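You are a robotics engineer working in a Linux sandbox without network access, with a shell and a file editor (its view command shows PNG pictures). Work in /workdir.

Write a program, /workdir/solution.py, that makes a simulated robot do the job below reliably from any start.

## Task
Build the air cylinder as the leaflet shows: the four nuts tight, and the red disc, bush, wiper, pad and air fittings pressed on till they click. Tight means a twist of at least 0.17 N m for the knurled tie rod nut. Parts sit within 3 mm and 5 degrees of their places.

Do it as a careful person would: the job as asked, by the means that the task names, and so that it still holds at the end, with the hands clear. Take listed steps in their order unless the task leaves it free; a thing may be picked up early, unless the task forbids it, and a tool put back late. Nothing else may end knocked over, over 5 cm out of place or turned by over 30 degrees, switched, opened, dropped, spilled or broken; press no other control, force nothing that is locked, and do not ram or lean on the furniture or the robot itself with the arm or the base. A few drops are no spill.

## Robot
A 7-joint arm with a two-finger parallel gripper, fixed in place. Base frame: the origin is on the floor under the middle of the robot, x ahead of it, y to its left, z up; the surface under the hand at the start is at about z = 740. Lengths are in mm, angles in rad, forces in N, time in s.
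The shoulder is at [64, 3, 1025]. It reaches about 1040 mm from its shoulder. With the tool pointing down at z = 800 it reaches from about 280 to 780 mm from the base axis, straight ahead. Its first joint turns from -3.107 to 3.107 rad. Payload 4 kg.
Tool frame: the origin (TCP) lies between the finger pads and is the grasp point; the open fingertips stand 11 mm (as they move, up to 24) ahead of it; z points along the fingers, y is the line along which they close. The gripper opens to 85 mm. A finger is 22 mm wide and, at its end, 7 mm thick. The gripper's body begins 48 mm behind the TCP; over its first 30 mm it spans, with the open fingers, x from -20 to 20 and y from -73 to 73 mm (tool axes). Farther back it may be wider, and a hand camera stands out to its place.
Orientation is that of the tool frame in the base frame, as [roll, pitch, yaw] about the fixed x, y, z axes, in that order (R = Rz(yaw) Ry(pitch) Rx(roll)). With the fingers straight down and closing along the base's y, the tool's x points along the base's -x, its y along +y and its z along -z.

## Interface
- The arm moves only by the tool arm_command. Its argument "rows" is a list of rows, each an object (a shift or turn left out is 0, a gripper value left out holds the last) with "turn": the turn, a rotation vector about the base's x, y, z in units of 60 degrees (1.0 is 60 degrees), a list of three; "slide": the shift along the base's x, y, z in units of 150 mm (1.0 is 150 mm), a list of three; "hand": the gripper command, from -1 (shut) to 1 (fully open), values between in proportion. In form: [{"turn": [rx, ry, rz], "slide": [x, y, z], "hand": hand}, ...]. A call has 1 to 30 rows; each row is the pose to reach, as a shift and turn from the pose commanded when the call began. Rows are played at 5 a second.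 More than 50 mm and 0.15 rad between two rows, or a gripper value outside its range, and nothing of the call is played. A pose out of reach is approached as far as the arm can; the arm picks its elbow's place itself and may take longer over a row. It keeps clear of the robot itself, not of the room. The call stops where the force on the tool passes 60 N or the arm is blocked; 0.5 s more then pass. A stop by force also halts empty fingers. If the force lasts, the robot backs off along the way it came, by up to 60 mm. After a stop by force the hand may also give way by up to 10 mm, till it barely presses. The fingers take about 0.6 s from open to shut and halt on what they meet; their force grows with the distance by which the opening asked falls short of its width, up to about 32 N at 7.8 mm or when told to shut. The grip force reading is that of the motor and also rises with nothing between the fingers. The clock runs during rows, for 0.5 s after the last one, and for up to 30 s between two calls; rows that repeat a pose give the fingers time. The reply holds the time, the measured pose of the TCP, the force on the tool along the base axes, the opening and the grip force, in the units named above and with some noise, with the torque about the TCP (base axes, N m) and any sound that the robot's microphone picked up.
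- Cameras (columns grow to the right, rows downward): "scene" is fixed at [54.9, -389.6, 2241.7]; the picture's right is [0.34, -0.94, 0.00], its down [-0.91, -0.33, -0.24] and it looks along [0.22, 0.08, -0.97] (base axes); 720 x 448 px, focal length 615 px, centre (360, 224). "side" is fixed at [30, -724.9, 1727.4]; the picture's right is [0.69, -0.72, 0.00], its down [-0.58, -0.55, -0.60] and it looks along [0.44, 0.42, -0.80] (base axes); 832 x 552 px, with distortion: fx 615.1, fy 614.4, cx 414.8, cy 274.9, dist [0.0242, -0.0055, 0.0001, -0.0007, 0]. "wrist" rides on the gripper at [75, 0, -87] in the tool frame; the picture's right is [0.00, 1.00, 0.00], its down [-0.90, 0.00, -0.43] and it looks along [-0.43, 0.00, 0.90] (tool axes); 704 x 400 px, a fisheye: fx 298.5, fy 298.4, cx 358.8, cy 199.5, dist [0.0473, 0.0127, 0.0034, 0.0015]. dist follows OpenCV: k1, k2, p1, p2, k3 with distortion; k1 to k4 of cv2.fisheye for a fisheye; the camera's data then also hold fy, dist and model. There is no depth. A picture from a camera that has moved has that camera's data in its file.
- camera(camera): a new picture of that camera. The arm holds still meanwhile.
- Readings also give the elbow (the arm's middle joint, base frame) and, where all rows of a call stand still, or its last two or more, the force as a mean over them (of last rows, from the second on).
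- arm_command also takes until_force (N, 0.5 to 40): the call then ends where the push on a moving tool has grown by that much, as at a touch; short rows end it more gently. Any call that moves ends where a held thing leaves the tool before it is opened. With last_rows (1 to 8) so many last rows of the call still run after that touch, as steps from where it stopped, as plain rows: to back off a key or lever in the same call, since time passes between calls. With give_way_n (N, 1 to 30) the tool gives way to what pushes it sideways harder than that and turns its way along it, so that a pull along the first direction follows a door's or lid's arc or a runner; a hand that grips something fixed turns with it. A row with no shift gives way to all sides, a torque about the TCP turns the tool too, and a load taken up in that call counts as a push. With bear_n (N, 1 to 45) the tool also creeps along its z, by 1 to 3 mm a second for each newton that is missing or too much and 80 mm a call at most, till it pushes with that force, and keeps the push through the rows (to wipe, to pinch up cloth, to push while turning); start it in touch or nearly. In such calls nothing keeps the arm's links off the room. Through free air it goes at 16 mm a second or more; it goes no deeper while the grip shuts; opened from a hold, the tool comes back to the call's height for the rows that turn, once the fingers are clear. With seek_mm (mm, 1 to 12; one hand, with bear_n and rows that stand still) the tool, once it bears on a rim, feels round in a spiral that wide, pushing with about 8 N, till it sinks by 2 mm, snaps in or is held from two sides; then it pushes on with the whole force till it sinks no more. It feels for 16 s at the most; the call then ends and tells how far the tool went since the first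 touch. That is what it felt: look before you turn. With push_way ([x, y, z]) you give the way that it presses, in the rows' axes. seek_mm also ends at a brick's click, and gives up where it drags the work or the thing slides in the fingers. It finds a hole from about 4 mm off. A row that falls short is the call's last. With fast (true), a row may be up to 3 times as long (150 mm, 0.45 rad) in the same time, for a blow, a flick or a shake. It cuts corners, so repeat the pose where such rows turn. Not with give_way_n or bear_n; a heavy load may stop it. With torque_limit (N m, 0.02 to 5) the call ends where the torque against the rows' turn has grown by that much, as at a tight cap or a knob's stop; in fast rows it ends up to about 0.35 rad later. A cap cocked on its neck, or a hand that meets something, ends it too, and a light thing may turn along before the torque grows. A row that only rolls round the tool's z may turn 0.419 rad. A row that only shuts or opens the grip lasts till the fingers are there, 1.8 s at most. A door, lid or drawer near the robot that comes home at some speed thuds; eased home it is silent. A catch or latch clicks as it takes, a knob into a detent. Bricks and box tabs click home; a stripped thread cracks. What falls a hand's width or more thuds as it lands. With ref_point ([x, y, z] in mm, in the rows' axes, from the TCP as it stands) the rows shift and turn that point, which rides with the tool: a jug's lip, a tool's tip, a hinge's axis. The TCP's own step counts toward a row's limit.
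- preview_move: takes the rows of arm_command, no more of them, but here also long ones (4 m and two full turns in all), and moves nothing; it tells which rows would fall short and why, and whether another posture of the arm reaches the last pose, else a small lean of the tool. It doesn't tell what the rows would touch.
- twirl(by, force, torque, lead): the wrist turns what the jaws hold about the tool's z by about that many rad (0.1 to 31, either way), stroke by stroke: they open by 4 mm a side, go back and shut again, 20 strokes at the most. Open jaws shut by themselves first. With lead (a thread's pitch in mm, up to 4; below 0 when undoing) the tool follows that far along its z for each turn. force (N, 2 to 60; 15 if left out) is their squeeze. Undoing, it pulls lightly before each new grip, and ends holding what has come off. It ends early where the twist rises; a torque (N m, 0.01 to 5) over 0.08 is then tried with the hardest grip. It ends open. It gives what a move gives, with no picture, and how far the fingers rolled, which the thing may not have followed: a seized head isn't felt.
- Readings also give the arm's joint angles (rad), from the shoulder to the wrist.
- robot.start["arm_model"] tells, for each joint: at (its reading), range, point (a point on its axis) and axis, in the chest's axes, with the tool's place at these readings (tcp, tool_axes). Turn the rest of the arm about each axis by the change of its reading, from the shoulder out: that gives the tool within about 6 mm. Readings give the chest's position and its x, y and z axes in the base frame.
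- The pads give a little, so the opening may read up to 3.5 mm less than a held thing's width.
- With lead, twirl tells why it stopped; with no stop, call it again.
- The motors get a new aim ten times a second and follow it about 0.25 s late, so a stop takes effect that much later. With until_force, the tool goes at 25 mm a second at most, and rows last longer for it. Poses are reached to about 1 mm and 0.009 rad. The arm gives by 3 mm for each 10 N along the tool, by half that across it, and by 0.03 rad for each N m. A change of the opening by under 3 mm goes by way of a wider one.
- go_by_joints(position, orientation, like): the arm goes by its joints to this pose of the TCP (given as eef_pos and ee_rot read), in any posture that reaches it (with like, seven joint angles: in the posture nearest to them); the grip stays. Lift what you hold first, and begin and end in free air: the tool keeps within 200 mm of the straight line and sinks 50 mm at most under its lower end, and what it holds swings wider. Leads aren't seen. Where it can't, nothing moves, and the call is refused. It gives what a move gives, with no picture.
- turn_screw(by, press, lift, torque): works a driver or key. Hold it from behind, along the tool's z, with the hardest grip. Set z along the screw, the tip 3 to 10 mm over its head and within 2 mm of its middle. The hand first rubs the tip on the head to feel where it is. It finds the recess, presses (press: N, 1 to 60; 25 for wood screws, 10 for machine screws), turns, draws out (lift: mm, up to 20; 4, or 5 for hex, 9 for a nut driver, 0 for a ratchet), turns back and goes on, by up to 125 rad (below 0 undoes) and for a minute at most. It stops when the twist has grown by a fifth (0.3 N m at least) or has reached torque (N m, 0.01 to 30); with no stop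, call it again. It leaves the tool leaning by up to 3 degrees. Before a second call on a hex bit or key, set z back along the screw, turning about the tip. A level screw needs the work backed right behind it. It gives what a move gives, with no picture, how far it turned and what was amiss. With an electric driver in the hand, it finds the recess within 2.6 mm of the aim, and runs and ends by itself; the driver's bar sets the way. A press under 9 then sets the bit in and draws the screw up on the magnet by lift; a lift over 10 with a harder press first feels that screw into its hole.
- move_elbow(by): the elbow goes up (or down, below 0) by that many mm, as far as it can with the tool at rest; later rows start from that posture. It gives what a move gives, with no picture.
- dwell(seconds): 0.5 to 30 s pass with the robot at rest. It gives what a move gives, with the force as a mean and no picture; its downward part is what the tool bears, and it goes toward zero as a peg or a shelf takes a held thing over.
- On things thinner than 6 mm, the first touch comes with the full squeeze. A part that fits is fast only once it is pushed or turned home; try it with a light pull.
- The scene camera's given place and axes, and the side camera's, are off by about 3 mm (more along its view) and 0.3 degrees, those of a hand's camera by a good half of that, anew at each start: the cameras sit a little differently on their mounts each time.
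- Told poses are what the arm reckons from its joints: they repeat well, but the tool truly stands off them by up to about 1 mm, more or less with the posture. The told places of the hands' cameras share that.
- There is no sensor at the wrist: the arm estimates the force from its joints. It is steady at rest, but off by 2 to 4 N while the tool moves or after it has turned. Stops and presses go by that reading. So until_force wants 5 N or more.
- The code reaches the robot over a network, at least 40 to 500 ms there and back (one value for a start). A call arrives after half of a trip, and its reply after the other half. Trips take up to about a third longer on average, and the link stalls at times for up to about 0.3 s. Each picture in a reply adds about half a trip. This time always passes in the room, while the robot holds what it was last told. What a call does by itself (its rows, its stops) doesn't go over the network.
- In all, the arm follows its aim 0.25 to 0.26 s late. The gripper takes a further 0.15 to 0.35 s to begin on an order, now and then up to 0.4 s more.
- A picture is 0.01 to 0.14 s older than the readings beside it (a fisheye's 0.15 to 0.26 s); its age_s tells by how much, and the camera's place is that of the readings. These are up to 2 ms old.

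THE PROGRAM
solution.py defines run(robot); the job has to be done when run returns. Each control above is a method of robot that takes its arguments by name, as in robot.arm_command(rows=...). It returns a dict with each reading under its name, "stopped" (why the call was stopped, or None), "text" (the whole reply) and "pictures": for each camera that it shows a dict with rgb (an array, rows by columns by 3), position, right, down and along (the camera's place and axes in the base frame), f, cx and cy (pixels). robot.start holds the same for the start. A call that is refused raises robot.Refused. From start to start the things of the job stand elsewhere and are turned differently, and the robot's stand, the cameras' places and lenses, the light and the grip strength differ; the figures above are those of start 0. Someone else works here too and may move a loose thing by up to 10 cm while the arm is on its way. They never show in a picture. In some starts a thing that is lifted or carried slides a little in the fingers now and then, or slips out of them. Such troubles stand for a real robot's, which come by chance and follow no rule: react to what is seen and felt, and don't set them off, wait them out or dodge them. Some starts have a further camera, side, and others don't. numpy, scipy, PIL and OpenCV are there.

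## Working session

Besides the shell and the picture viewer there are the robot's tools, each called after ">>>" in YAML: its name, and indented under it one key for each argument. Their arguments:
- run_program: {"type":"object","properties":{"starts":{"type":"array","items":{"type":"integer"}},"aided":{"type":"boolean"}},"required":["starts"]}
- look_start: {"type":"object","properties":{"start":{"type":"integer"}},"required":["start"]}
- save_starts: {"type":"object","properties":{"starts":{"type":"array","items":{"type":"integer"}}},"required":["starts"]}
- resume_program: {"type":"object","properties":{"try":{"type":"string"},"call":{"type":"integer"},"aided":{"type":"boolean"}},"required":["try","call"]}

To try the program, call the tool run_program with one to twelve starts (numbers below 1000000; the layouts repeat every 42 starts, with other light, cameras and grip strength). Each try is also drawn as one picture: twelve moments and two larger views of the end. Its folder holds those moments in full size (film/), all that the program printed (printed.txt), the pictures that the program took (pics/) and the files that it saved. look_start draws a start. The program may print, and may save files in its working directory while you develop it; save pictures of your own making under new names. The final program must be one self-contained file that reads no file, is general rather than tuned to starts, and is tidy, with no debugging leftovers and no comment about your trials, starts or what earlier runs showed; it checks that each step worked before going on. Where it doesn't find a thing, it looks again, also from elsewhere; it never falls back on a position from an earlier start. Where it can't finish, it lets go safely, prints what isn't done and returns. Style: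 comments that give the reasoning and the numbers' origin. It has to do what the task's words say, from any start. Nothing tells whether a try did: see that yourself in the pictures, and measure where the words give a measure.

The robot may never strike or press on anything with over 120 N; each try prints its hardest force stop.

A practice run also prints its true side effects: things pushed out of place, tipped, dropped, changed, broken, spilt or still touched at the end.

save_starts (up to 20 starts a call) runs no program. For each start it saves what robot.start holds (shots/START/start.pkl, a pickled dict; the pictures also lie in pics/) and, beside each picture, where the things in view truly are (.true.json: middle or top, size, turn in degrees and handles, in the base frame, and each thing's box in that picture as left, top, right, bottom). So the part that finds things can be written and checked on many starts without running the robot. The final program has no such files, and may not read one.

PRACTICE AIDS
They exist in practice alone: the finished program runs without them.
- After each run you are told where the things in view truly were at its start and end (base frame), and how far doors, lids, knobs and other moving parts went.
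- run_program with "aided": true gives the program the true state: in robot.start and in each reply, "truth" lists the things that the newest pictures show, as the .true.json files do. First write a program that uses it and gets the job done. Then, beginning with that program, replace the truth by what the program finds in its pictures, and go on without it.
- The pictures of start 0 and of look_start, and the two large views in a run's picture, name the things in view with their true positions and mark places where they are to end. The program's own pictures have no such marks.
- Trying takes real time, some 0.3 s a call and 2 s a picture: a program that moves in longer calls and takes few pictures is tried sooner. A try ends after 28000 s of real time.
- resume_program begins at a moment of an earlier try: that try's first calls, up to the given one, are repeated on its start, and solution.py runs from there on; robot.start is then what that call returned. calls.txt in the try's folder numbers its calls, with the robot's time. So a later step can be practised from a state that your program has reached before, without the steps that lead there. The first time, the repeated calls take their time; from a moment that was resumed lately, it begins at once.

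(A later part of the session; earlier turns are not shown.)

```bash
cd /workdir/dev; cat src/60_bench.py; cat devlog.py
```

```text
# ---------------------------------------------------------------------------------------------
# What is where on the bench
# ---------------------------------------------------------------------------------------------

# Large parts first: what lies inside one of them (a dark bore, say) is not a nut.
PARTS = [HEAD, BARREL, PAD, ROD, RED, BLUE, BROWN, BUSH, YELLOW, WIPER, SEAL, NUT, FITTING]


class Item:
    """A loose part: its pose, how well that fits, and the views that showed it."""

    def __init__(self, shape, pose, views):
        self.shape, self.pose, self.views = shape, pose, views
        self.score = likeness(shape, pose, views)[0]
        self.middle = pose.out(UP * shape.height / 2)
        self.solids = shape.solids(pose)
        self.lying = abs(pose.axis[2]) < 0.5

    def grips(self, lean):
        """Tool poses that hold the part across its axis, leant so far about the closing line."""
        shape, axis, (low, top) = self.shape, self.pose.axis, self.shape.grip
        across = unit(np.cross(UP, axis)) if abs(axis[2]) < 0.999 else self.pose.axes[:, 0]
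        # Each hold: a height on the axis, how far the tips sink past it, and the closing line.
        if self.lying:
            down = np.cross(across, axis)
            holds = [(height, min(shape.width / 2 - 1.2, 14), across * side) for side in (1, -1)
                     for height in {(shape.tips + top) / 2,
                                    *np.clip(shape.balance + vec(0, 8, 16), low + 3, top - 3)}]
        else:
            down = -axis * np.sign(axis[2])
            hold = (top, top - shape.tips) if axis[2] > 0 else (low, top - low - 1)
            holds = [(*hold, rot(axis * k * np.pi / 12) @ across) for k in range(24)]
        # A leaning fingertip has one corner deepest. It goes so far past the part's middle that
        # the pad is centred on the part at 0.3 of the way up from there.
        corner, turn = vec(-11 * np.sign(lean), 0, tip_ahead(shape.width)), rot([0, lean, 0])
        for height, sink, closing in holds:
            past = lean and np.clip(0.3 * sink / np.tan(2 * lean), -10, 10)
            axes = np.column_stack([np.cross(closing, down), closing, down])
            yield (Pose(self.pose.out(UP * height), axes)
                   * Pose(vec(-past, 0, sink) - turn @ corner, turn))


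def best_views(views, shape, pose, count=3):
    """The nearest views that show most of a part."""
    points = pose.out(shape.cloud)
    showing = [view for view in views if view.sees(view.project(points)).mean() > 0.9]
    return sorted(showing, key=lambda view: norm(view.pos - pose.pos))[:count]


class Bench:
    """The fixed things, as solids, and the loose parts."""

    def __init__(self, fixture, views):
        self.fixture, self.z = fixture, fixture.pos[2]
        self.items, self.built, self.refuted = [], {}, []
        self.first_items, self.first_views = [], []
        chart = self.chart(views)
        cells = fixture.into(chart.points)
        # Rails and block are screwed on square to the fixture; the leaflet's stand is not.
        rail = chart.best(rail_pattern, 140, 8, [0])[1]
        other = chart.best(rail_pattern, 140, 8, [0], abs(rail.into(chart.points)[..., 0]) > 40)[1]
        block = chart.best(block_pattern, 135, 24, [0], within(cells, 150, 500))[1]
        self.leaflet = chart.best(leaflet_pattern, 245, 4, np.arange(-0.45, 0.46, 0.025),
                                  within(cells, 130, 300, (220, 0)))[1]
        self.low = [Solid(rail, (12, 124), 0, 8), Solid(other, (12, 124), 0, 8),
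                    Solid(block, (30, 113), 0, 22), Solid(fixture, (64, 84), 0, 10),
                    Solid(fixture, (60, 13), 0, 22), Solid(fixture, (40, 40), 0, 32),
                    Solid(fixture * Pose([0, 55, 0]), (13, 15), 0, 32)]
        # The sheet leans back by half a radian and stands 260 mm high.
        self.tall = [Solid(self.leaflet * Pose([0, 0, 0], rot([0, 0.46, 0])) * Pose([27, 0, 0]),
                           (30, 222), 0, 310)]
        self.tall += [Solid(fixture * Pose([x, y, 0]), [4], 0, 131) for x, y in TIE_RODS]
        self.mat = self._mat_outline(chart)

    def _mat_outline(self, chart):
        labels, _ = ndimage.label(ndimage.binary_opening(chart.plan("mat", 4) > 0.7, iterations=4))
        mat = labels == np.bincount(labels[labels > 0]).argmax()
        corners = self.fixture.into(chart.points[mat])
        return np.percentile(corners, 0.05, 0), np.percentile(corners, 99.95, 0)

    def chart(self, views, centre=None, half=(360, 720)):
        centre = self.fixture.out([60, 0, 0]) if centre is None else centre
        return Chart(views, Pose(centre, rot(UP * heading(self.fixture.axes[:, 0]))), half)

    def open_mat(self, points, margin=0.0):
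        """Whether points are over the mat and not behind the leaflet, whose drawings mislead."""
        p, q = self.fixture.into(points)[..., :2], self.leaflet.into(points)
        return (np.all((p > self.mat[0][:2] + margin) & (p < self.mat[1][:2] - margin), -1)
                & ~((q[..., 0] > -margin) & (abs(q[..., 1]) < 215 + margin)))

    def supports(self):
        return self.low + [solid for item in self.built.values() for solid in item.solids]

    def floor(self, point):
        """The spot under a point, or just over it, at which a thing would rest."""
        tops = [solid.pose.pos[2] + solid.half[-1] for solid in self.supports()
                if solid.gap(at_height(point, solid.pose.pos[2])) < 0]
        return at_height(point, max([self.z] + [top for top in tops if top < point[2] + 20]))

    def solids(self):
        parts = self.items + list(self.built.values())
        return self.low + self.tall + [solid for item in parts for solid in item.solids]

    def obstacles(self, but=None, under=200):
        """What the hand keeps off. Loose parts tip over, so they get a margin. So much room under
        the cylinder's overhangs counts as solid, so that the way straight up is always free."""
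        return (self.low + self.tall
                + [s.grown(3, 0) for item in self.items if item is not but for s in item.solids]
                + [s.grown(0, under) for item in self.built.values() for s in item.solids])

    def screen(self, views, z):
        """Rules out the pixels in which the cylinder hides things at this height."""
        for item in self.built.values():
            points = item.pose.out(item.shape.cloud)
            for view in views if points[:, 2].max() > z + 5 else []:
                view.hide(points[points[:, 2] > z])

    def fit(self, shape, pose, views):
        """The item at about this pose."""
        middle = pose.out(UP * shape.height / 2)
        guesses = [pose, Pose(at_height(pose.pos, self.floor(middle)[2] - shape.lowest(pose.axis)),
                              pose.axes)]
        if shape is HEAD or abs(pose.axis[2]) < 0.5:
            guesses += [guesses[1].turned(UP * (a + b), middle)
                        for a in np.arange(-2, 3) * (0.03 if shape in (HEAD, ROD) else 0.1)
                        for b in np.arange(4 if shape is HEAD else 1) * np.pi / 2]
        shifts = vec(*[(x, y, 0) for x in range(-4, 5) for y in range(-4, 5)]) * 1.2
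        pose = refine(shape, best_guess(shape, guesses, shifts, views), views, (5, 5, 2), 0.1)
        if not shape.flat:
            return Item(shape, self.at_rest(shape, pose, views), views)
        # A ring's tilt shows badly in pictures, so the ways in which it can rest are favoured.
        fits = [(0.15, Item(shape, pose, views))]
        for kind in range(3):
            rest = self.ring_rests(shape, pose)[kind][0]
            rest = refine(shape, best_guess(shape, [rest], shifts, views), views, (5, 5, .05), 5e-4)
            rest, error = self.ring_rests(shape, rest)[kind]
            if error < 4:
                fits.append((0.04 * max(0, error + 1), Item(shape, rest, views)))
        return max(fits, key=lambda fit: fit[1].score - fit[0])[1]

    def ring_rests(self, shape, pose):
        """A ring at this spot lying on the mat, lying on the nearest support, and leaning on its
        edge; each with the mm by which the spot is wrong for that."""
        middle = pose.out(UP * shape.height / 2)
        spot = at_height(middle, self.z)
        solid = min(self.low, key=lambda solid: solid.gap(spot + UP * 4))
        p = solid.pose.into(spot)[:2]
        beyond = abs(p) - solid.half[:2]
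        gap = norm(np.maximum(beyond, 0)) + min(0, beyond.max())
        away = solid.pose.axes[:, :2] @ unit(np.sign(p) * np.maximum(beyond - min(0, gap - 1), 0))
        tilts = np.linspace(0.05, 1.2, 116)
        run = shape.radius * np.cos(tilts) + gap - shape.height / 2 * np.sin(tilts)
        tilt = tilts[np.argmin(abs(run * np.tan(tilts) - 2 * solid.half[2]))]
        return [(shape.resting(spot), shape.radius - 1 - gap),
                (shape.resting(at_height(spot, self.floor(middle - away * max(0, gap + 2))[2])), gap),
                (shape.resting(spot, UP * np.cos(tilt) + away * np.sin(tilt)),
                 max(-gap, gap + 2 - shape.radius))]

    def fit_tumbled(self, shape, pose, views):
        """As fit, for a part that has fallen and may lean on something at any slant."""
        spot = self.floor(pose.out(UP * shape.height / 2))
        shifts = vec(*[(x, y, z) for x in range(-10, 11, 2) for y in range(-10, 11, 2)
                       for z in (-8, -4, 0, 4, 8)])
        rough = [best_guess(shape, [shape.resting(spot, rot(level(a) * tilt) @ UP)
                                    for a in np.arange(12) * np.pi / 6], shifts, views)
                 for tilt in (np.arange(0.3, 1.6, 0.3) if shape.flat else np.arange(0.4, 3, 0.4))]
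        items = [Item(shape, pose, views)]
        for guess in rough:
            item = Item(shape, refine(shape, guess, views, (5, 5, 5), 0.2), views)
            points = item.pose.out(shape.cloud)
            if gap_to(self.solids(), points[points[:, 2] > item.middle[2] - 4]).min() < 4:
                items.append(item)
        return max(items, key=lambda item: item.score)

    def nearest_rest(self, shape, pose):
        """The pose into which a part settles from this one on a level floor."""
        axis = max((rot(UP * heading(pose.axis)) @ axis for axis in shape.attitudes()),
                   key=lambda axis: axis @ pose.axis)
        rest = shape.resting(self.floor(pose.out(UP * shape.height / 2)), axis)
        rest.axes = (rot(swing(pose.axis, axis)) @ pose.axes if abs(axis[2]) > 0.5 else
                     rot(UP * heading(axis)) @ rot([0, np.arccos(axis[2]), 0]))
        return rest

    def at_rest(self, shape, pose, views):
        """A part that rests about as it would on a level floor does so exactly, unless there is
        something to lean on. That sharpens the fit."""
        rest, middle = self.nearest_rest(shape, pose), UP * shape.height / 2
        may_lean = gap_to(self.low, rest.out(shape.cloud) * [1, 1, 0] + UP * self.z).min() < 3
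        if may_lean and (angle_between(rest.axis, pose.axis) > 0.2
                         or abs(rest.out(middle) - pose.out(middle))[2] > 4):
            return pose
        return refine(shape, rest, views, (5, 5, 0.05), (0.1 if abs(rest.axis[2]) < 0.5 else 5e-4, 5e-4))

    def known(self, shape):
        return [item for item in self.items if item.shape is shape]

    def missing(self, shape):
        return shape.count - sum(i.shape is shape for i in self.items + list(self.built.values()))

    def take_stock(self, views):
        self.items, chart = [], self.chart(views)
        for shape in PARTS:
            if self.missing(shape):
                self.find(chart, shape)
        if not self.first_views:
            self.first_items, self.first_views = list(self.items), views

    def recheck(self, item, views):
        """Fits an item anew to close views. If the newest doesn't bear it out, the part is sought
        in that view alone, since it may have been moved; None if it isn't there either. Which
        way a small part lies is hard to tell from afar, so that is sought anew as well."""
        fresh = self.fit(item.shape, item.pose, views)
        doubt = likeness(item.shape, fresh.pose, views[-1:])[0] < (0.3 if fresh.lying else 0.5)
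        log('  recheck', item.shape.name, len(views), fresh.middle, 'moved', fresh.middle - item.middle, 'tilt %.1f' % np.degrees(angle_between(fresh.pose.axis, UP)), 's %.2f' % fresh.score, doubt)  # DEV
        self.items.remove(item)
        if doubt or fresh.lying and item.shape is not ROD and len(views) == 1:
            found = self.find(self.chart(views[-1:], self.floor(item.middle), (110, 110)),
                              item.shape, 1)
            if found:
                return found[0]
        self.items.append(item if doubt else fresh)
        return None if doubt else fresh

    def find(self, chart, shape, count=None, least=0.55):
        """Adds the missing parts of this shape from the chart. Upright ones are by far the most
        usual, so other attitudes are only tried where those don't convince, and count less."""
        count, found = count or self.missing(shape), []
        where = self.open_mat(chart.points)
        taken = [solid for solid in self.solids() if solid not in self.low]
        passes = [(axis, self.fit, 0.15 * (axis[2] < -0.5)) for axis in shape.attitudes()]
        passes += [(UP, self.fit_tumbled, 0.1)] * (shape.round and shape.height < 40)
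        for axis, fit, handicap in passes:
            tried = 0
            for score, pose in sightings(chart, shape, axis, where):
                if tried > count + 2 or sum(merit > 1.05 for merit, _ in found) >= count:
                    break
                spot = self.floor(pose.out(UP * shape.height / 2))
                pose = pose.shifted(UP * (spot - chart.frame.pos))
                views = best_views(chart.views, shape, pose)
                if views and is_free(shape, pose, taken):
                    tried += 1
                    if fit == self.fit or gap_to(self.supports(), spot) < shape.radius + 10:
                        item = fit(shape, pose, views)
                        found.append((item.score + 0.5 * score - handicap - self.doubt(item), item))
            if sum(merit > 1.05 for merit, _ in found) >= count:
                break
        added = []
        log('   find', shape.name, ' '.join('%.2f/%.2f@%d,%d,%d,%d' % (m, i.score, *i.middle - UP * self.z, np.degrees(np.arccos(min(1,i.pose.axis[2])))) for m, i in sorted(found, key=lambda f: -f[0])[:count + 2]))  # DEV
        for merit, item in sorted(found, key=lambda fit: -fit[0]):
            if merit > least and len(added) < count and is_free(shape, item.pose, self.solids()):
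                added.append(item)
                self.items.append(item)
        return added

    def doubt(self, item):
        """What speaks against a sighting: it has proved wrong before, or it is a black part where
        the block and the base have their dark holes, or the place looked so without the part."""
        def count_near(items, reach):
            return sum(i.shape is item.shape and norm(i.middle - item.middle) < reach for i in items)
        on_top = 15 < self.floor(item.middle)[2] - self.z < 40
        doubt = 0.2 * count_near(self.refuted, 15) + 0.5 * (on_top and item.shape is NUT)
        elsewhere = count_near(self.first_items, np.inf) - count_near(self.first_items, 40)
        if elsewhere == item.shape.count:
            views = best_views(self.first_views, item.shape, item.pose)
            doubt += likeness(item.shape, item.pose, views)[0]
        return doubt


def is_free(shape, pose, solids):
    """Whether a part at this pose keeps out of the solids, but for the error of a rough fit."""
    core = np.outer(np.arange(7, max(8, shape.height), 4), UP)
    return gap_to(solids, pose.out(core)).min() > 0 and np.mean(
        gap_to(solids, pose.out(shape.cloud)) < -1) < 0.3


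# dev-only logging
import builtins, pickle, time as _time
np.set_printoptions(precision=2,suppress=True,linewidth=200)
_log=open('log.txt','w')
def log(*a): builtins.print(*a,file=_log,flush=True)
_STD=('time_s','eef_pos','ee_rot','contact_force','torque','opening','grip_force','joint angles','elbow','chest','joints allow','mean force','hardest press','stops so far')
_call=Arm.call; NCALL=[0]; CUR=[None]
def _logged(self,control,**k):
    r=_call(self,control,**k); NCALL[0]+=1
    if control!='camera':
        y,l=yaw_and_lean(self.tool.axes)
        log('  #%d'%NCALL[0],control if control!='arm_command' else len(k['rows']),' '.join('%s=%s'%(a[:5],b) for a,b in k.items() if a not in('rows','like','position','orientation','push_way')),r['eef_pos'],'y%.2f l%.2f %.2f'%(y,l[0],l[1]),'F',r['contact_force'],'o',r['opening'],r['grip_force'],'el %d'%((self.elbow-self.shoulder)@level(self.bearing(self.wrist(self.tool))+np.pi/2)),'t',r['time_s'],r['stopped'] or '',[l for l in r['text'].split('\n') if not l.startswith(_STD) and l!=r['stopped']] or '')
    else:
        from PIL import Image
        log('  #%d pic'%NCALL[0])
        p=dict(r['pictures'][k['camera']]); p['pose']=(self.tool.pos,self.tool.axes,self.opening); p['truth']=r.get('truth'); p['mount']=self.mount.copy()
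        p['held']=self.shape and (self.shape.name,self.held.pos,self.held.axes); p['fixture']=self.bench and (self.bench.fixture.pos,self.bench.fixture.axes); p['step']=CUR[0] and (INSIDE+NUTS+OUTSIDE).index(CUR[0])
        Image.fromarray(p.pop('rgb')).save('p%04d.png'%NCALL[0],compress_level=1); pickle.dump(p,open('p%04d.pkl'%NCALL[0],'wb'))
        ts=[t for t in r.get('truth') or [] if CUR[0] and CUR[0].shape.name in t['name']]
        if ts:
            t=min(ts,key=lambda t:norm((t['centre']-self.tool.pos)[:2]))
            log('    TRUTH',t['centre'],'fix',self.bench.fixture.into(np.array(t['centre']))[:2].round(1),'foot',t['foot_top_z'][0]-740,'tilt',t['tilt'],'yaw',t['yaw'])
    return r
Arm.call=_logged
STEPS=INSIDE+NUTS+OUTSIDE
def _state(b):
    P=lambda p:p and (p.pos,p.axes)
    S=lambda s:(P(s.pose),s.half)
    return dict(mount=b.mount,fixture=P(b.bench.fixture),leaflet=P(b.bench.leaflet),mat=b.bench.mat,low=[S(s) for s in b.bench.low],tall=[S(s) for s in b.bench.tall],items=[(i.shape.name,P(i.pose)) for i in b.bench.items],opening=b.opening_asked,to_do=[0]*len(b.jobs))
def _restore(b,d):
    if isinstance(d,str): d=pickle.load(open(d,'rb'))
    P=lambda p:p and Pose(*p)
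    S=lambda s:Solid(P(s[0]),s[1][:-1],-s[1][-1],s[1][-1]); N={s.name:s for s in PARTS}
    b.mount,b.opening_asked=d['mount'],d['opening']; e=b.bench=Bench.__new__(Bench)
    e.fixture,e.leaflet,e.mat=P(d['fixture']),P(d['leaflet']),d['mat']; e.z=e.fixture.pos[2]; e.low=[S(s) for s in d['low']]; e.tall=[S(s) for s in d['tall'][:6]]
    e.items=[Item(N[k],P(p),[]) for k,p in d['items']]; e.built={}; e.refuted=[]; e.first_items=[]; e.first_views=[]
    while len(b.jobs)>len(d['to_do'])+4*('left' in d and len(d['to_do'])>5): b.note_built(b.jobs.pop(0)[1])
    b.snaps=b.loose()
_T0=_time.time()
def _ins(self,action,step,upset):
    CUR[0]=step; n=25-len(self.jobs)
    if not upset: pickle.dump(_state(self),open('state%02d.pkl'%n,'wb')); log('JOB',n,action.__name__,step.shape.name,'after call',NCALL[0],'real %.0f'%(_time.time()-_T0))
Builder.begin=_ins
```

```bash
cd /workdir/dev; cat src/70_handler.py
```

```text
# ---------------------------------------------------------------------------------------------
# Looking round, picking up and putting down
# ---------------------------------------------------------------------------------------------

PLAY = 12.0  # the fingers open by so much more than a part's width
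LINK = 50.0  # half the thickness of the arm


def pitch_of(held):
    """How far a held part's axis is turned from the hand's, about the closing line. Above 0,
    the camera is on the hand's lower side once the part is upright."""
    return np.arctan2(-held.axis[0], -held.axis[2])


def crowding(gap):
    """What it costs to pass things this closely. Fits are good to 2 mm, so more overlap is out."""
    return 0.25 * max(0, 7 - gap) + 6 * max(0, -gap) if gap > -2 else np.inf


class Handler(Arm):
    """The arm together with what it has seen. `shape` is the part in the fingers, if any, and
    `held` its pose in the tool's frame."""

    def __init__(self, robot):
        super().__init__(robot)
        self.mount = np.zeros(12)
        self.bench = self.shape = self.held = self.picked_at = self.lost_at = None
        self.bad_grips = []

    def look(self):
        picture = self.call("camera", camera="wrist")["pictures"]["wrist"]
        return View(picture, self.tool, self.opening, self.mount)

    def overlook(self, bearing, radius, height=360):
        """The tool's pose from which the camera looks straight down on that place."""
        axes = hand_axes(bearing + np.pi / 2) @ rot([0, 0.445, 0])
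        return Pose(self.polar(bearing, radius, BENCH + height) - axes @ CAMERA.pos, axes)

    def survey(self, radius):
        """Pictures along a half circle, 145 mm apart, so that every place shows in several."""
        views = []
        for bearing in np.radians(np.arange(-96, 97, 16)) * (1 if self.aim.pos[1] < 0 else -1):
            if self.bench:
                self.travel(self.made_safe(self.overlook(bearing, radius), hand_cloud(85)), 85)
            else:
                self.follow(self.arc(self.overlook(bearing, radius)), 85)
            views.append(self.look())
        return views

    def get_bearings(self):
        """Finds the fixture, calibrates the camera on it, and charts the bench and the parts."""
        bearing = self.bearing(self.tool.pos)
        self.straighten(Pose(self.polar(bearing, 400, BENCH + 360), hand_axes(bearing + np.pi / 2)))
        for radius in (520, 440):
            views = self.survey(radius)
            self.mount[6:] = np.mean([view.offset for view in views], 0)
            chart = Chart(views, Pose([400, 0, BENCH]), (450, 800))
            score, fixture = chart.best(fixture_pattern, 130, 16, np.arange(-1.5, 1.51, 0.1))
            if score > 0.45:
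                break
        else:
            raise Setback("the fixture was not found")
        yaws = self.bearing(fixture.pos) + vec(2.7, 1.4, 0, -1.4, -2.7)
        self.follow(self.arc(Pose(fixture.out(UP * 250), hand_axes(yaws[0]))))
        close = []
        for yaw in yaws:
            self.follow(self.arc(Pose(fixture.out(UP * 175), hand_axes(yaw))))
            close.append(self.look())
        fixture, self.mount, screws = calibrate(close, fixture, self.mount, False)
        if screws < 6:
            raise Setback("the fixture's screws were not found")
        # Pictures can't tell the bench's height from the camera's; the lug's top (32) is felt.
        on_lug = fixture * Pose([0, PORT + 7, 32 + tip_ahead(0)], hand_axes(np.pi / 2))
        self.follow(self.arc(on_lug.backed(120)), 0)
        self.move(on_lug.backed(12), 25)
        if self.touch(on_lug.backed(-8)):
            fixture = fixture.shifted(UP * (self.tool.pos - on_lug.pos))
        self.move(on_lug.backed(120), 25)
        fixture, self.mount, _ = calibrate(close, fixture, self.mount, True)
        for view in views:
            view.remount(self.mount)
        self.bench = Bench(Pose(fixture.pos, rot(UP * heading(fixture.axes[:, 0]))), views)
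        self.bench.tall.append(Solid(Pose(at_height(self.shoulder, BENCH)), [100], 0, 350))
        self.bench.take_stock(views)

    def cloud(self, opening):
        """Points of the hand and its load, which is taken as slid down to the fingertips."""
        if not self.shape:
            return hand_cloud(opening)
        slide = np.clip(self.shape.height - self.shape.tips - 12, 0, 15)
        return np.r_[hand_cloud(opening), self.held.out(self.shape.cloud - UP * slide)]

    def made_safe(self, pose, cloud):
        """The pose, drawn into the arm's reach and raised until the cloud is 15 mm clear."""
        solids = self.bench.obstacles()
        for _ in range(40):
            points, wrist = pose.out(cloud), self.wrist(pose)
            if self.posture(pose, 0.06) is None and abs(self.radius(wrist) - 450) > 60:
                pose = pose.shifted(10 * level(self.bearing(wrist)) * np.sign(450 - self.radius(wrist)))
            elif min(gap_to(solids, points).min(), points[:, 2].min() - self.bench.z - 20,
                     gap_to(solids, self.links(pose)).min() - LINK) < 15:
                pose = pose.shifted(12 * UP)
            else:
                break
        return pose

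    def drawn_out(self, pose, cloud):
        """The pose, drawn back along the fingers until the cloud is under no overhang."""
        for _ in range(12):
            gaps = [gap_to(self.bench.obstacles(under=z), pose.out(cloud)) for z in (0, 200)]
            if not np.any((gaps[1] < 4) & (gaps[0] > gaps[1] + 10)):
                break
            pose = pose.backed(10)
        return pose

    def travel(self, end, opening=None):
        """Goes over everything on the way, but no higher: a part that slips out falls less far."""
        cloud = np.r_[self.cloud(self.opening), hand_cloud(opening or self.opening)]
        first, last = (self.drawn_out(pose, cloud) for pose in (self.aim, end))
        way, low = [first] + self.arc(last, first), min(first.pos[2], last.pos[2])
        if self.shape:
            way[1:-1] = [Pose(at_height(pose.pos, low), pose.axes) for pose in way[1:-1]]
        way = [self.made_safe(pose, cloud) for pose in way]
        need = ndimage.maximum_filter1d([pose.pos[2] for pose in way], 3)
        hump = np.minimum(np.maximum.accumulate(need), np.maximum.accumulate(need[::-1])[::-1])
        way = [self.made_safe(Pose(at_height(pose.pos, z), pose.axes), cloud)
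               for pose, z in zip(way, hump)]
        poses = [self.aim]
        for pose in [first, *way, last, end]:
            if norm(pose.pos - poses[-1].pos) + norm(pose.turn_to(poses[-1])) > 1e-3:
                poses += self.line(pose, start=poses[-1])
        self.follow(poses[1:] or poses, opening)

    def tidy_elbow(self, allowed=110):
        """The elbow drifts sideways as the arm swings round, which costs reach."""
        sideways = level(self.bearing(self.wrist(self.tool)) + np.pi / 2)
        if abs((self.elbow - self.shoulder) @ sideways) > allowed:
            bearing = self.bearing(self.tool.pos)
            pose = Pose(self.polar(bearing, 440, BENCH + 290), hand_axes(bearing))
            self.travel(pose)
            self.straighten(pose)

    def search_near(self, place, shape):
        """Looks round a place from three sides: on the head, on the base, and on the bench."""
        bench, views = self.bench, []
        bearing, radius = self.bearing(place), np.clip(self.radius(place), 380, 600)
        for side, out in ((-100, -50), (0, 70), (100, -50)):
            pose = self.overlook(bearing + side / radius, radius + out, 320)
            self.travel(self.made_safe(pose, hand_cloud(85)), 85)
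            views.append(self.look())
        levels = [(bench.fixture.out(UP * height), (90, 110)) for height in (118, 32)
                  if norm(bench.fixture.into(place)[:2]) < 150]
        for centre, half in levels + [(at_height(place, bench.z), (240, 240))]:
            bench.screen(views, centre[2])
            if bench.missing(shape):
                bench.find(bench.chart(views, centre, half), shape, least=0.7)

    def search_bench(self, radius, _):
        views = self.survey(radius)
        self.bench.screen(views, self.bench.z)
        self.bench.take_stock(views)

    def locate(self, shape):
        """A loose part of this shape. Where one is lost, looks where it was last, then over the
        whole bench, then round the fixture, then over the bench from nearer and from farther."""
        bench, near, wide = self.bench, self.search_near, self.search_bench
        if self.lost_at is not None or not bench.known(shape):
            for search, where in ((near, self.lost_at), (wide, 520), (near, bench.fixture.pos),
                                  (wide, 400), (wide, 600)):
                if where is not None and bench.missing(shape):
                    search(where, shape)
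        self.lost_at = None
        if not bench.known(shape):
            raise Defeat(f"the {shape.name} is nowhere to be seen")
        return min(bench.known(shape), key=lambda item: (item.lying, norm(item.middle - self.tool.pos)))

    def hand_cost(self, tool, openings, solids, backs=(0,)):
        """The crowding of the hand at a pose and on its way there, or inf if it can't be there.
        The fingertips may come right down to the bench, the rest of the hand should not."""
        cloud = np.concatenate([hand_cloud(opening) for opening in openings])
        points = np.array([tool.backed(back).out(cloud) for back in backs])
        heights = points[0, :, 2] - self.bench.z
        if heights.min() < -1 or any(self.posture(tool.backed(back)) is None for back in backs):
            return np.inf
        return crowding(min(gap_to(solids, points).min(), heights[cloud[:, 2] < -10].min() - 3,
                            gap_to(solids, self.links(tool)).min() - LINK - 10))

    def raising(self, item, tool):
        """Tool poses that stand the lying rod up while its heavy foot stays on the bench."""
        foot, turn, poses = item.pose.out(UP * 16), swing(item.pose.axis, UP), []
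        for share in np.linspace(0, 1, 20)[1:]:
            rod = item.pose.turned(turn * share, foot)
            lift = self.bench.floor(foot)[2] + 4 * share - rod.pos[2] - ROD.lowest(rod.axis)
            poses.append(tool.turned(turn * share, foot).shifted(UP * lift))
        return poses

    def plan_grip(self, item, misfit_of):
        """The best grip, if any: one that suits the fitting, else one that comes near it, with
        room for the hand, little lean, little turning, and unlike those that have failed."""
        shape, choices = item.shape, []
        for lean in np.radians([0, *range(9, 64, 6)]):
            for tool in [*item.grips(lean), *item.grips(-lean)] if lean else item.grips(0.0):
                misfit = misfit_of(tool.inverse() * item.pose, 0.06)
                cost = (12 + 6 * misfit) * (misfit > 0) + lean + 0.3 * norm(self.aim.turn_to(tool))
                cost += 3 * sum(norm(bad.pos - tool.pos) < 8 and abs(bad.axes[:, 1] @ tool.axes[:, 1])
                                > 0.93 for bad in self.bad_grips)
                if shape is ROD and item.lying and misfit:  # only carried: it must balance
                    cost += 0.3 * abs(item.pose.into(tool.out(UP * 17))[2] - ROD.balance) + 7 * lean
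                choices.append((cost, misfit, tool))
        best, solids = (np.inf, None), self.bench.obstacles(item, 0)
        openings = shape.width, shape.width + PLAY
        for cost, misfit, tool in sorted(choices, key=lambda choice: choice[0]):
            if cost >= best[0]:
                break
            # Where there is room under a thin ring, the fingertips reach past it.
            for deeper in (2, 0) if shape.flat else (0,):
                grip = tool.backed(-deeper)
                total = cost + 0.8 * (not deeper) + self.hand_cost(grip, openings, solids, (0, 25, 60))
                if shape is ROD and item.lying and not misfit and total < best[0]:
                    total += max(self.hand_cost(pose, openings[:1], solids)
                                 for pose in self.raising(item, grip)[::2])
                if total < best[0]:
                    best = total, grip
        return best[1]

    def make_room(self, item):
        """Takes the nearest neighbour of a part away, or else pushes the part itself."""
        def any_grip(*_):
            return 1.0
        cloud = item.pose.out(item.shape.cloud)
        gaps = {other: gap_to(other.solids, cloud).min() for other in self.bench.items}
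        for other in sorted(gaps, key=gaps.get):
            if other is not item and gaps[other] < 35 and self.plan_grip(other, any_grip):
                self.pick(other, any_grip)
                return self.put_down()
        self.shove(item)
        self.miss(item, "can't be reached")

    def shove(self, item):
        """Pushes a part that the fingers can't get round toward the open, if there is a way."""
        bench, best = self.bench, (np.inf, None, None)
        solids, cloud = bench.obstacles(item), item.pose.out(item.shape.cloud) + 3 * UP
        for way in heading(bench.fixture.axes[:, 0]) + np.arange(16) * np.pi / 8:
            push = level(way) * 70
            gaps = [gap_to(solids, cloud + push * share).min() for share in np.linspace(0, 1, 12)]
            if min(gaps) < min(gaps[0], 1) - 1.5 or not bench.open_mat(item.middle + push, 40):
                continue
            room = min(50, gap_to(solids, at_height(item.middle + push, bench.z + 4)))
            behind = item.middle + level(way) * (((cloud - item.middle) @ level(way)).min() - 11)
            for yaw in (way + np.pi / 2, way - np.pi / 2):
                for lean in [(x, y, 0) for x in (0, 0.5, -0.5) for y in (0, 0.5, -0.5)]:
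                    start = Pose(at_height(behind, cloud[:, 2].min() + 8 * norm(lean)),
                                 hand_axes(yaw, lean)).backed(tip_ahead(0))
                    cost = norm(lean) - 0.05 * room + 0.01 * abs(self.radius(behind + push) - 480)
                    if cost < best[0]:
                        cost += max(self.hand_cost(start.shifted(push * share), [0], solids, (0, 45))
                                    for share in np.linspace(0, 1, 5))
                    if cost < best[0]:
                        best = cost, start, push
        _, start, push = best
        log('NOTE shove', best[0], push)  # DEV
        if start:
            self.travel(start.backed(45), 0)
            self.touch(start)
            self.touch(self.aim.shifted(push), 8)
            self.touch(self.aim.backed(45), 10)

    def miss(self, item, why):
        self.bench.items.remove(item)
        self.lost_at = item.middle
        raise Setback(f"the {item.shape.name} {why}")

    def look_closer(self, item, views):
        view = self.look()
        self.bench.screen([view], item.middle[2])
        seen = self.bench.recheck(item, views + [view])
        if seen is None:
            self.bench.refuted.append(item)
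            self.miss(item, "is not where it was")
        return seen, list(seen.views)

    def close_in(self, item, misfit_of):
        """Looks at a part from afar and from just before the grip; gives it and the grip. Seen
        aslant, a small lying part looks like an upright one, so it is first seen from above."""
        shape, views, pose = item.shape, [], None
        opening = shape.width + PLAY
        if item.lying and shape is not ROD:
            pose = self.overlook(self.bearing(item.middle), self.radius(item.middle), 200)
            self.travel(self.made_safe(pose, hand_cloud(opening)), opening)
            item, views = self.look_closer(item, views)
        for count in range(7):
            grip = self.plan_grip(item, misfit_of)
            if grip is None:
                self.make_room(item)
                raise Setback(f"the {shape.name} is hemmed in")
            near = grip.backed(14 + (shape.width if item.lying else shape.height - shape.tips))
            slack = max(1, count - 2)  # some parts' fits keep wavering a little
            if count and (norm(pose.turn_to(near)) < 0.15 * slack
                          and norm(near.pos - pose.pos) < 6 * slack):
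                return item, grip
            pose = near if count else self.made_safe(near.backed(70), hand_cloud(opening))
            if count and norm(self.aim.turn_to(pose)) < 0.3:
                self.move(pose, 30)
            else:
                self.travel(pose, opening)
            item, views = self.look_closer(item, views)
        self.miss(item, "can't be made out")

    def pick(self, item, misfit_of):
        item, grip = self.close_in(item, misfit_of)
        shape, before = item.shape, self.aim
        trouble = self.touch(grip) and norm(grip.pos - self.tool.pos) > 2.5
        if not trouble:
            # Well short of the width gives the full force, and the fingers don't snap shut on a
            # slip. On a lying part the pads may cover its widest band.
            self.set_opening(shape.width - 14)
            trouble = not shape.width - 3.5 < self.opening < 2 * shape.radius + 2.5
        if trouble:
            self.bad_grips.append(grip)
            self.set_opening(shape.width + PLAY)
            self.move(before)
            self.miss(item, "could not be got between the fingers")
        self.bench.items.remove(item)
        self.shape, self.held = shape, squeezed(shape, self.tool.inverse() * item.pose)
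        self.picked_at = item.middle
        log('HELD', shape.name, self.held.pos, 'pitch %.3f' % pitch_of(self.held))  # DEV
        if shape is ROD and item.lying and not misfit_of(self.held):
            self.follow(self.raising(item, self.aim))
        else:
            self.move(self.aim.backed(30), 15)

    def check_hold(self):
        """Measures the held part's pose anew. It may be where it was gripped, have slid down, or
        have turned as well. The freer a fit, the better it scores by chance, so it must win by
        more. The rod's long outline leaves little to chance."""
        shape, view, tool = self.shape, self.look(), self.tool
        pose, pads = tool * self.held, tool.out(UP * (tip_ahead(shape.width) - 3))
        drops = -np.outer(np.arange(-6, shape.height - shape.tips), UP)
        turned = [pose.turned(tool.axes[:, 1] * pitch, pads)
                  for pitch in np.arange(-6, 7) * min(0.08, 2.5 / shape.height)]
        anywhere = np.concatenate([drops[::2] + x * tool.axes[:, 0] for x in range(-8, 9)])
        fits = []
        for guesses, shifts, spread, tilt, lead in (([pose], drops[6:7], (1, 0.3, 0.3), 0.004, 0),
                                                    ([pose], drops[8:], (0.3, 0.3, 2), 0.004, 0.12),
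                                                    (turned, anywhere, (4, 0.3, 4), 0.1, 0.3)):
            guess = best_guess(shape, guesses, shifts, [view], True)
            fit = refine(shape, guess, [view], spread, tilt, (2.5, 1.5), tool.axes)
            score = likeness(shape, fit, [view], cluttered=True)[0]
            fits.append((score - lead * (0.25 if shape is ROD else 1), tool.inverse() * fit))
        log('  hold', shape.name, *['| %s %.2f s=%.2f' % ((p.pos - self.held.pos).round(1), pitch_of(p) - pitch_of(self.held), s) for s, p in fits], 'NOTE' * int(np.argmax([s for s, _ in fits])))  # DEV
        score, held = max(fits, key=lambda fit: fit[0])
        if score < 0.25:
            self.put_down()
            raise Setback(f"the {shape.name} hangs askew in the fingers")
        self.held = held

    def ways_down(self):
        """(cost, lean of the hand) for putting the held part down, the best first. Let go at half
        the slant that would topple it, it comes to stand; else it is laid on its side."""
        shape, pitch = self.shape, pitch_of(self.held)
        toppling = np.arctan2(shape.bands[0][1], shape.balance)
        lying = np.arccos(shape.attitudes()[:2][-1][2])
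        leans = np.clip([pitch, pitch - np.sign(pitch) * lying, *np.linspace(-1, 1, 13)], -1, 1)
        slants = abs(pitch - leans)
        return sorted(zip(np.where(slants < toppling / 2, 10 * slants / toppling,
                                   12 + 10 * abs(slants - lying)), leans))

    def free_place(self):
        """A tool pose that has the held part on free mat, within easy reach and away from the
        bench's edge. A part that is laid down lies crosswise, as suits a leaning grip."""
        bench, shape, solids = self.bench, self.shape, self.bench.obstacles()
        spots = bench.fixture.out([(x, y, 0) for x in range(-240, 400, 20) for y in range(-600, 600, 20)])
        room = np.minimum(gap_to(solids, spots + 4 * UP), gap_to(bench.tall, spots + 90 * UP) - 20)
        cost = (np.maximum(0, shape.radius + 60 - room) + 0.03 * norm(spots - self.tool.pos)
                + np.maximum(0, abs(self.radius(spots) - 470) - 120 * np.cos(pitch_of(self.held)) ** 2)
                + 30 * ~bench.open_mat(spots, 130) + 1e3 * ~bench.open_mat(spots, 50 + shape.radius))
        best = np.inf, None
        for way_cost, lean in self.ways_down():
            for k in np.argsort(cost)[:60:4] if way_cost < best[0] else []:
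                for yaw in np.arange(12) * np.pi / 6:
                    axes = hand_axes(yaw, [0, lean, 0])
                    part = shape.resting(spots[k], axes @ self.held.axis)
                    tool = Pose(part.pos - axes @ self.held.pos, axes)
                    tips = tool.out([(x, 0, tip_ahead(shape.width)) for x in (-11, 11)])
                    tool = tool.shifted(UP * max(0, bench.z - tips[:, 2].min()))
                    total = (way_cost + 0.05 * cost[k] + 0.3 * norm(self.aim.turn_to(tool))
                             + 3 * abs(part.axis @ level(self.bearing(spots[k]))))
                    if total < best[0]:
                        total += self.hand_cost(tool, [shape.width + PLAY], solids, (0, 60))
                        total += crowding(gap_to(solids, (tool * self.held).out(shape.cloud)).min() - 15)
                    if total < best[0]:
                        best = total, tool
        if best[1] is None:
            raise Defeat(f"there is no room to put the {shape.name} down")
        return best[1]

    def put_down(self):
        place = self.free_place()
        self.travel(place.shifted(UP * 35))
        self.touch(place.shifted(-UP * 6))
        shape = self.shape
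        self.bench.items.append(Item(shape, self.bench.nearest_rest(shape, self.tool * self.held), []))
        self.let_go()
        self.move(self.aim.backed(shape.height - shape.tips + 15), 25)

    def let_go(self):
        self.set_opening(self.shape.width + PLAY - 2)
        self.shape = self.held = None


def squeezed(shape, held):
    """A part's pose in the hand once the flat pads have centred and squared it. A round part's
    y is laid along the closing line."""
    point = held.out(UP * (shape.tips + shape.grip[1]) / 2)
    held = held.turned(swing(held.axis, held.axis * [1, 0, 1]), point).shifted([0, -point[1], 0])
    if (shape.flat or shape is BARREL) and held.axis[2] > 0:  # these fit either way up
        held = held.turned(vec(0, np.pi, 0), held.out(UP * shape.height / 2))
    if shape.round:
        held.axes = rot([0, np.arctan2(held.axis[0], held.axis[2]), 0])
    return held
```

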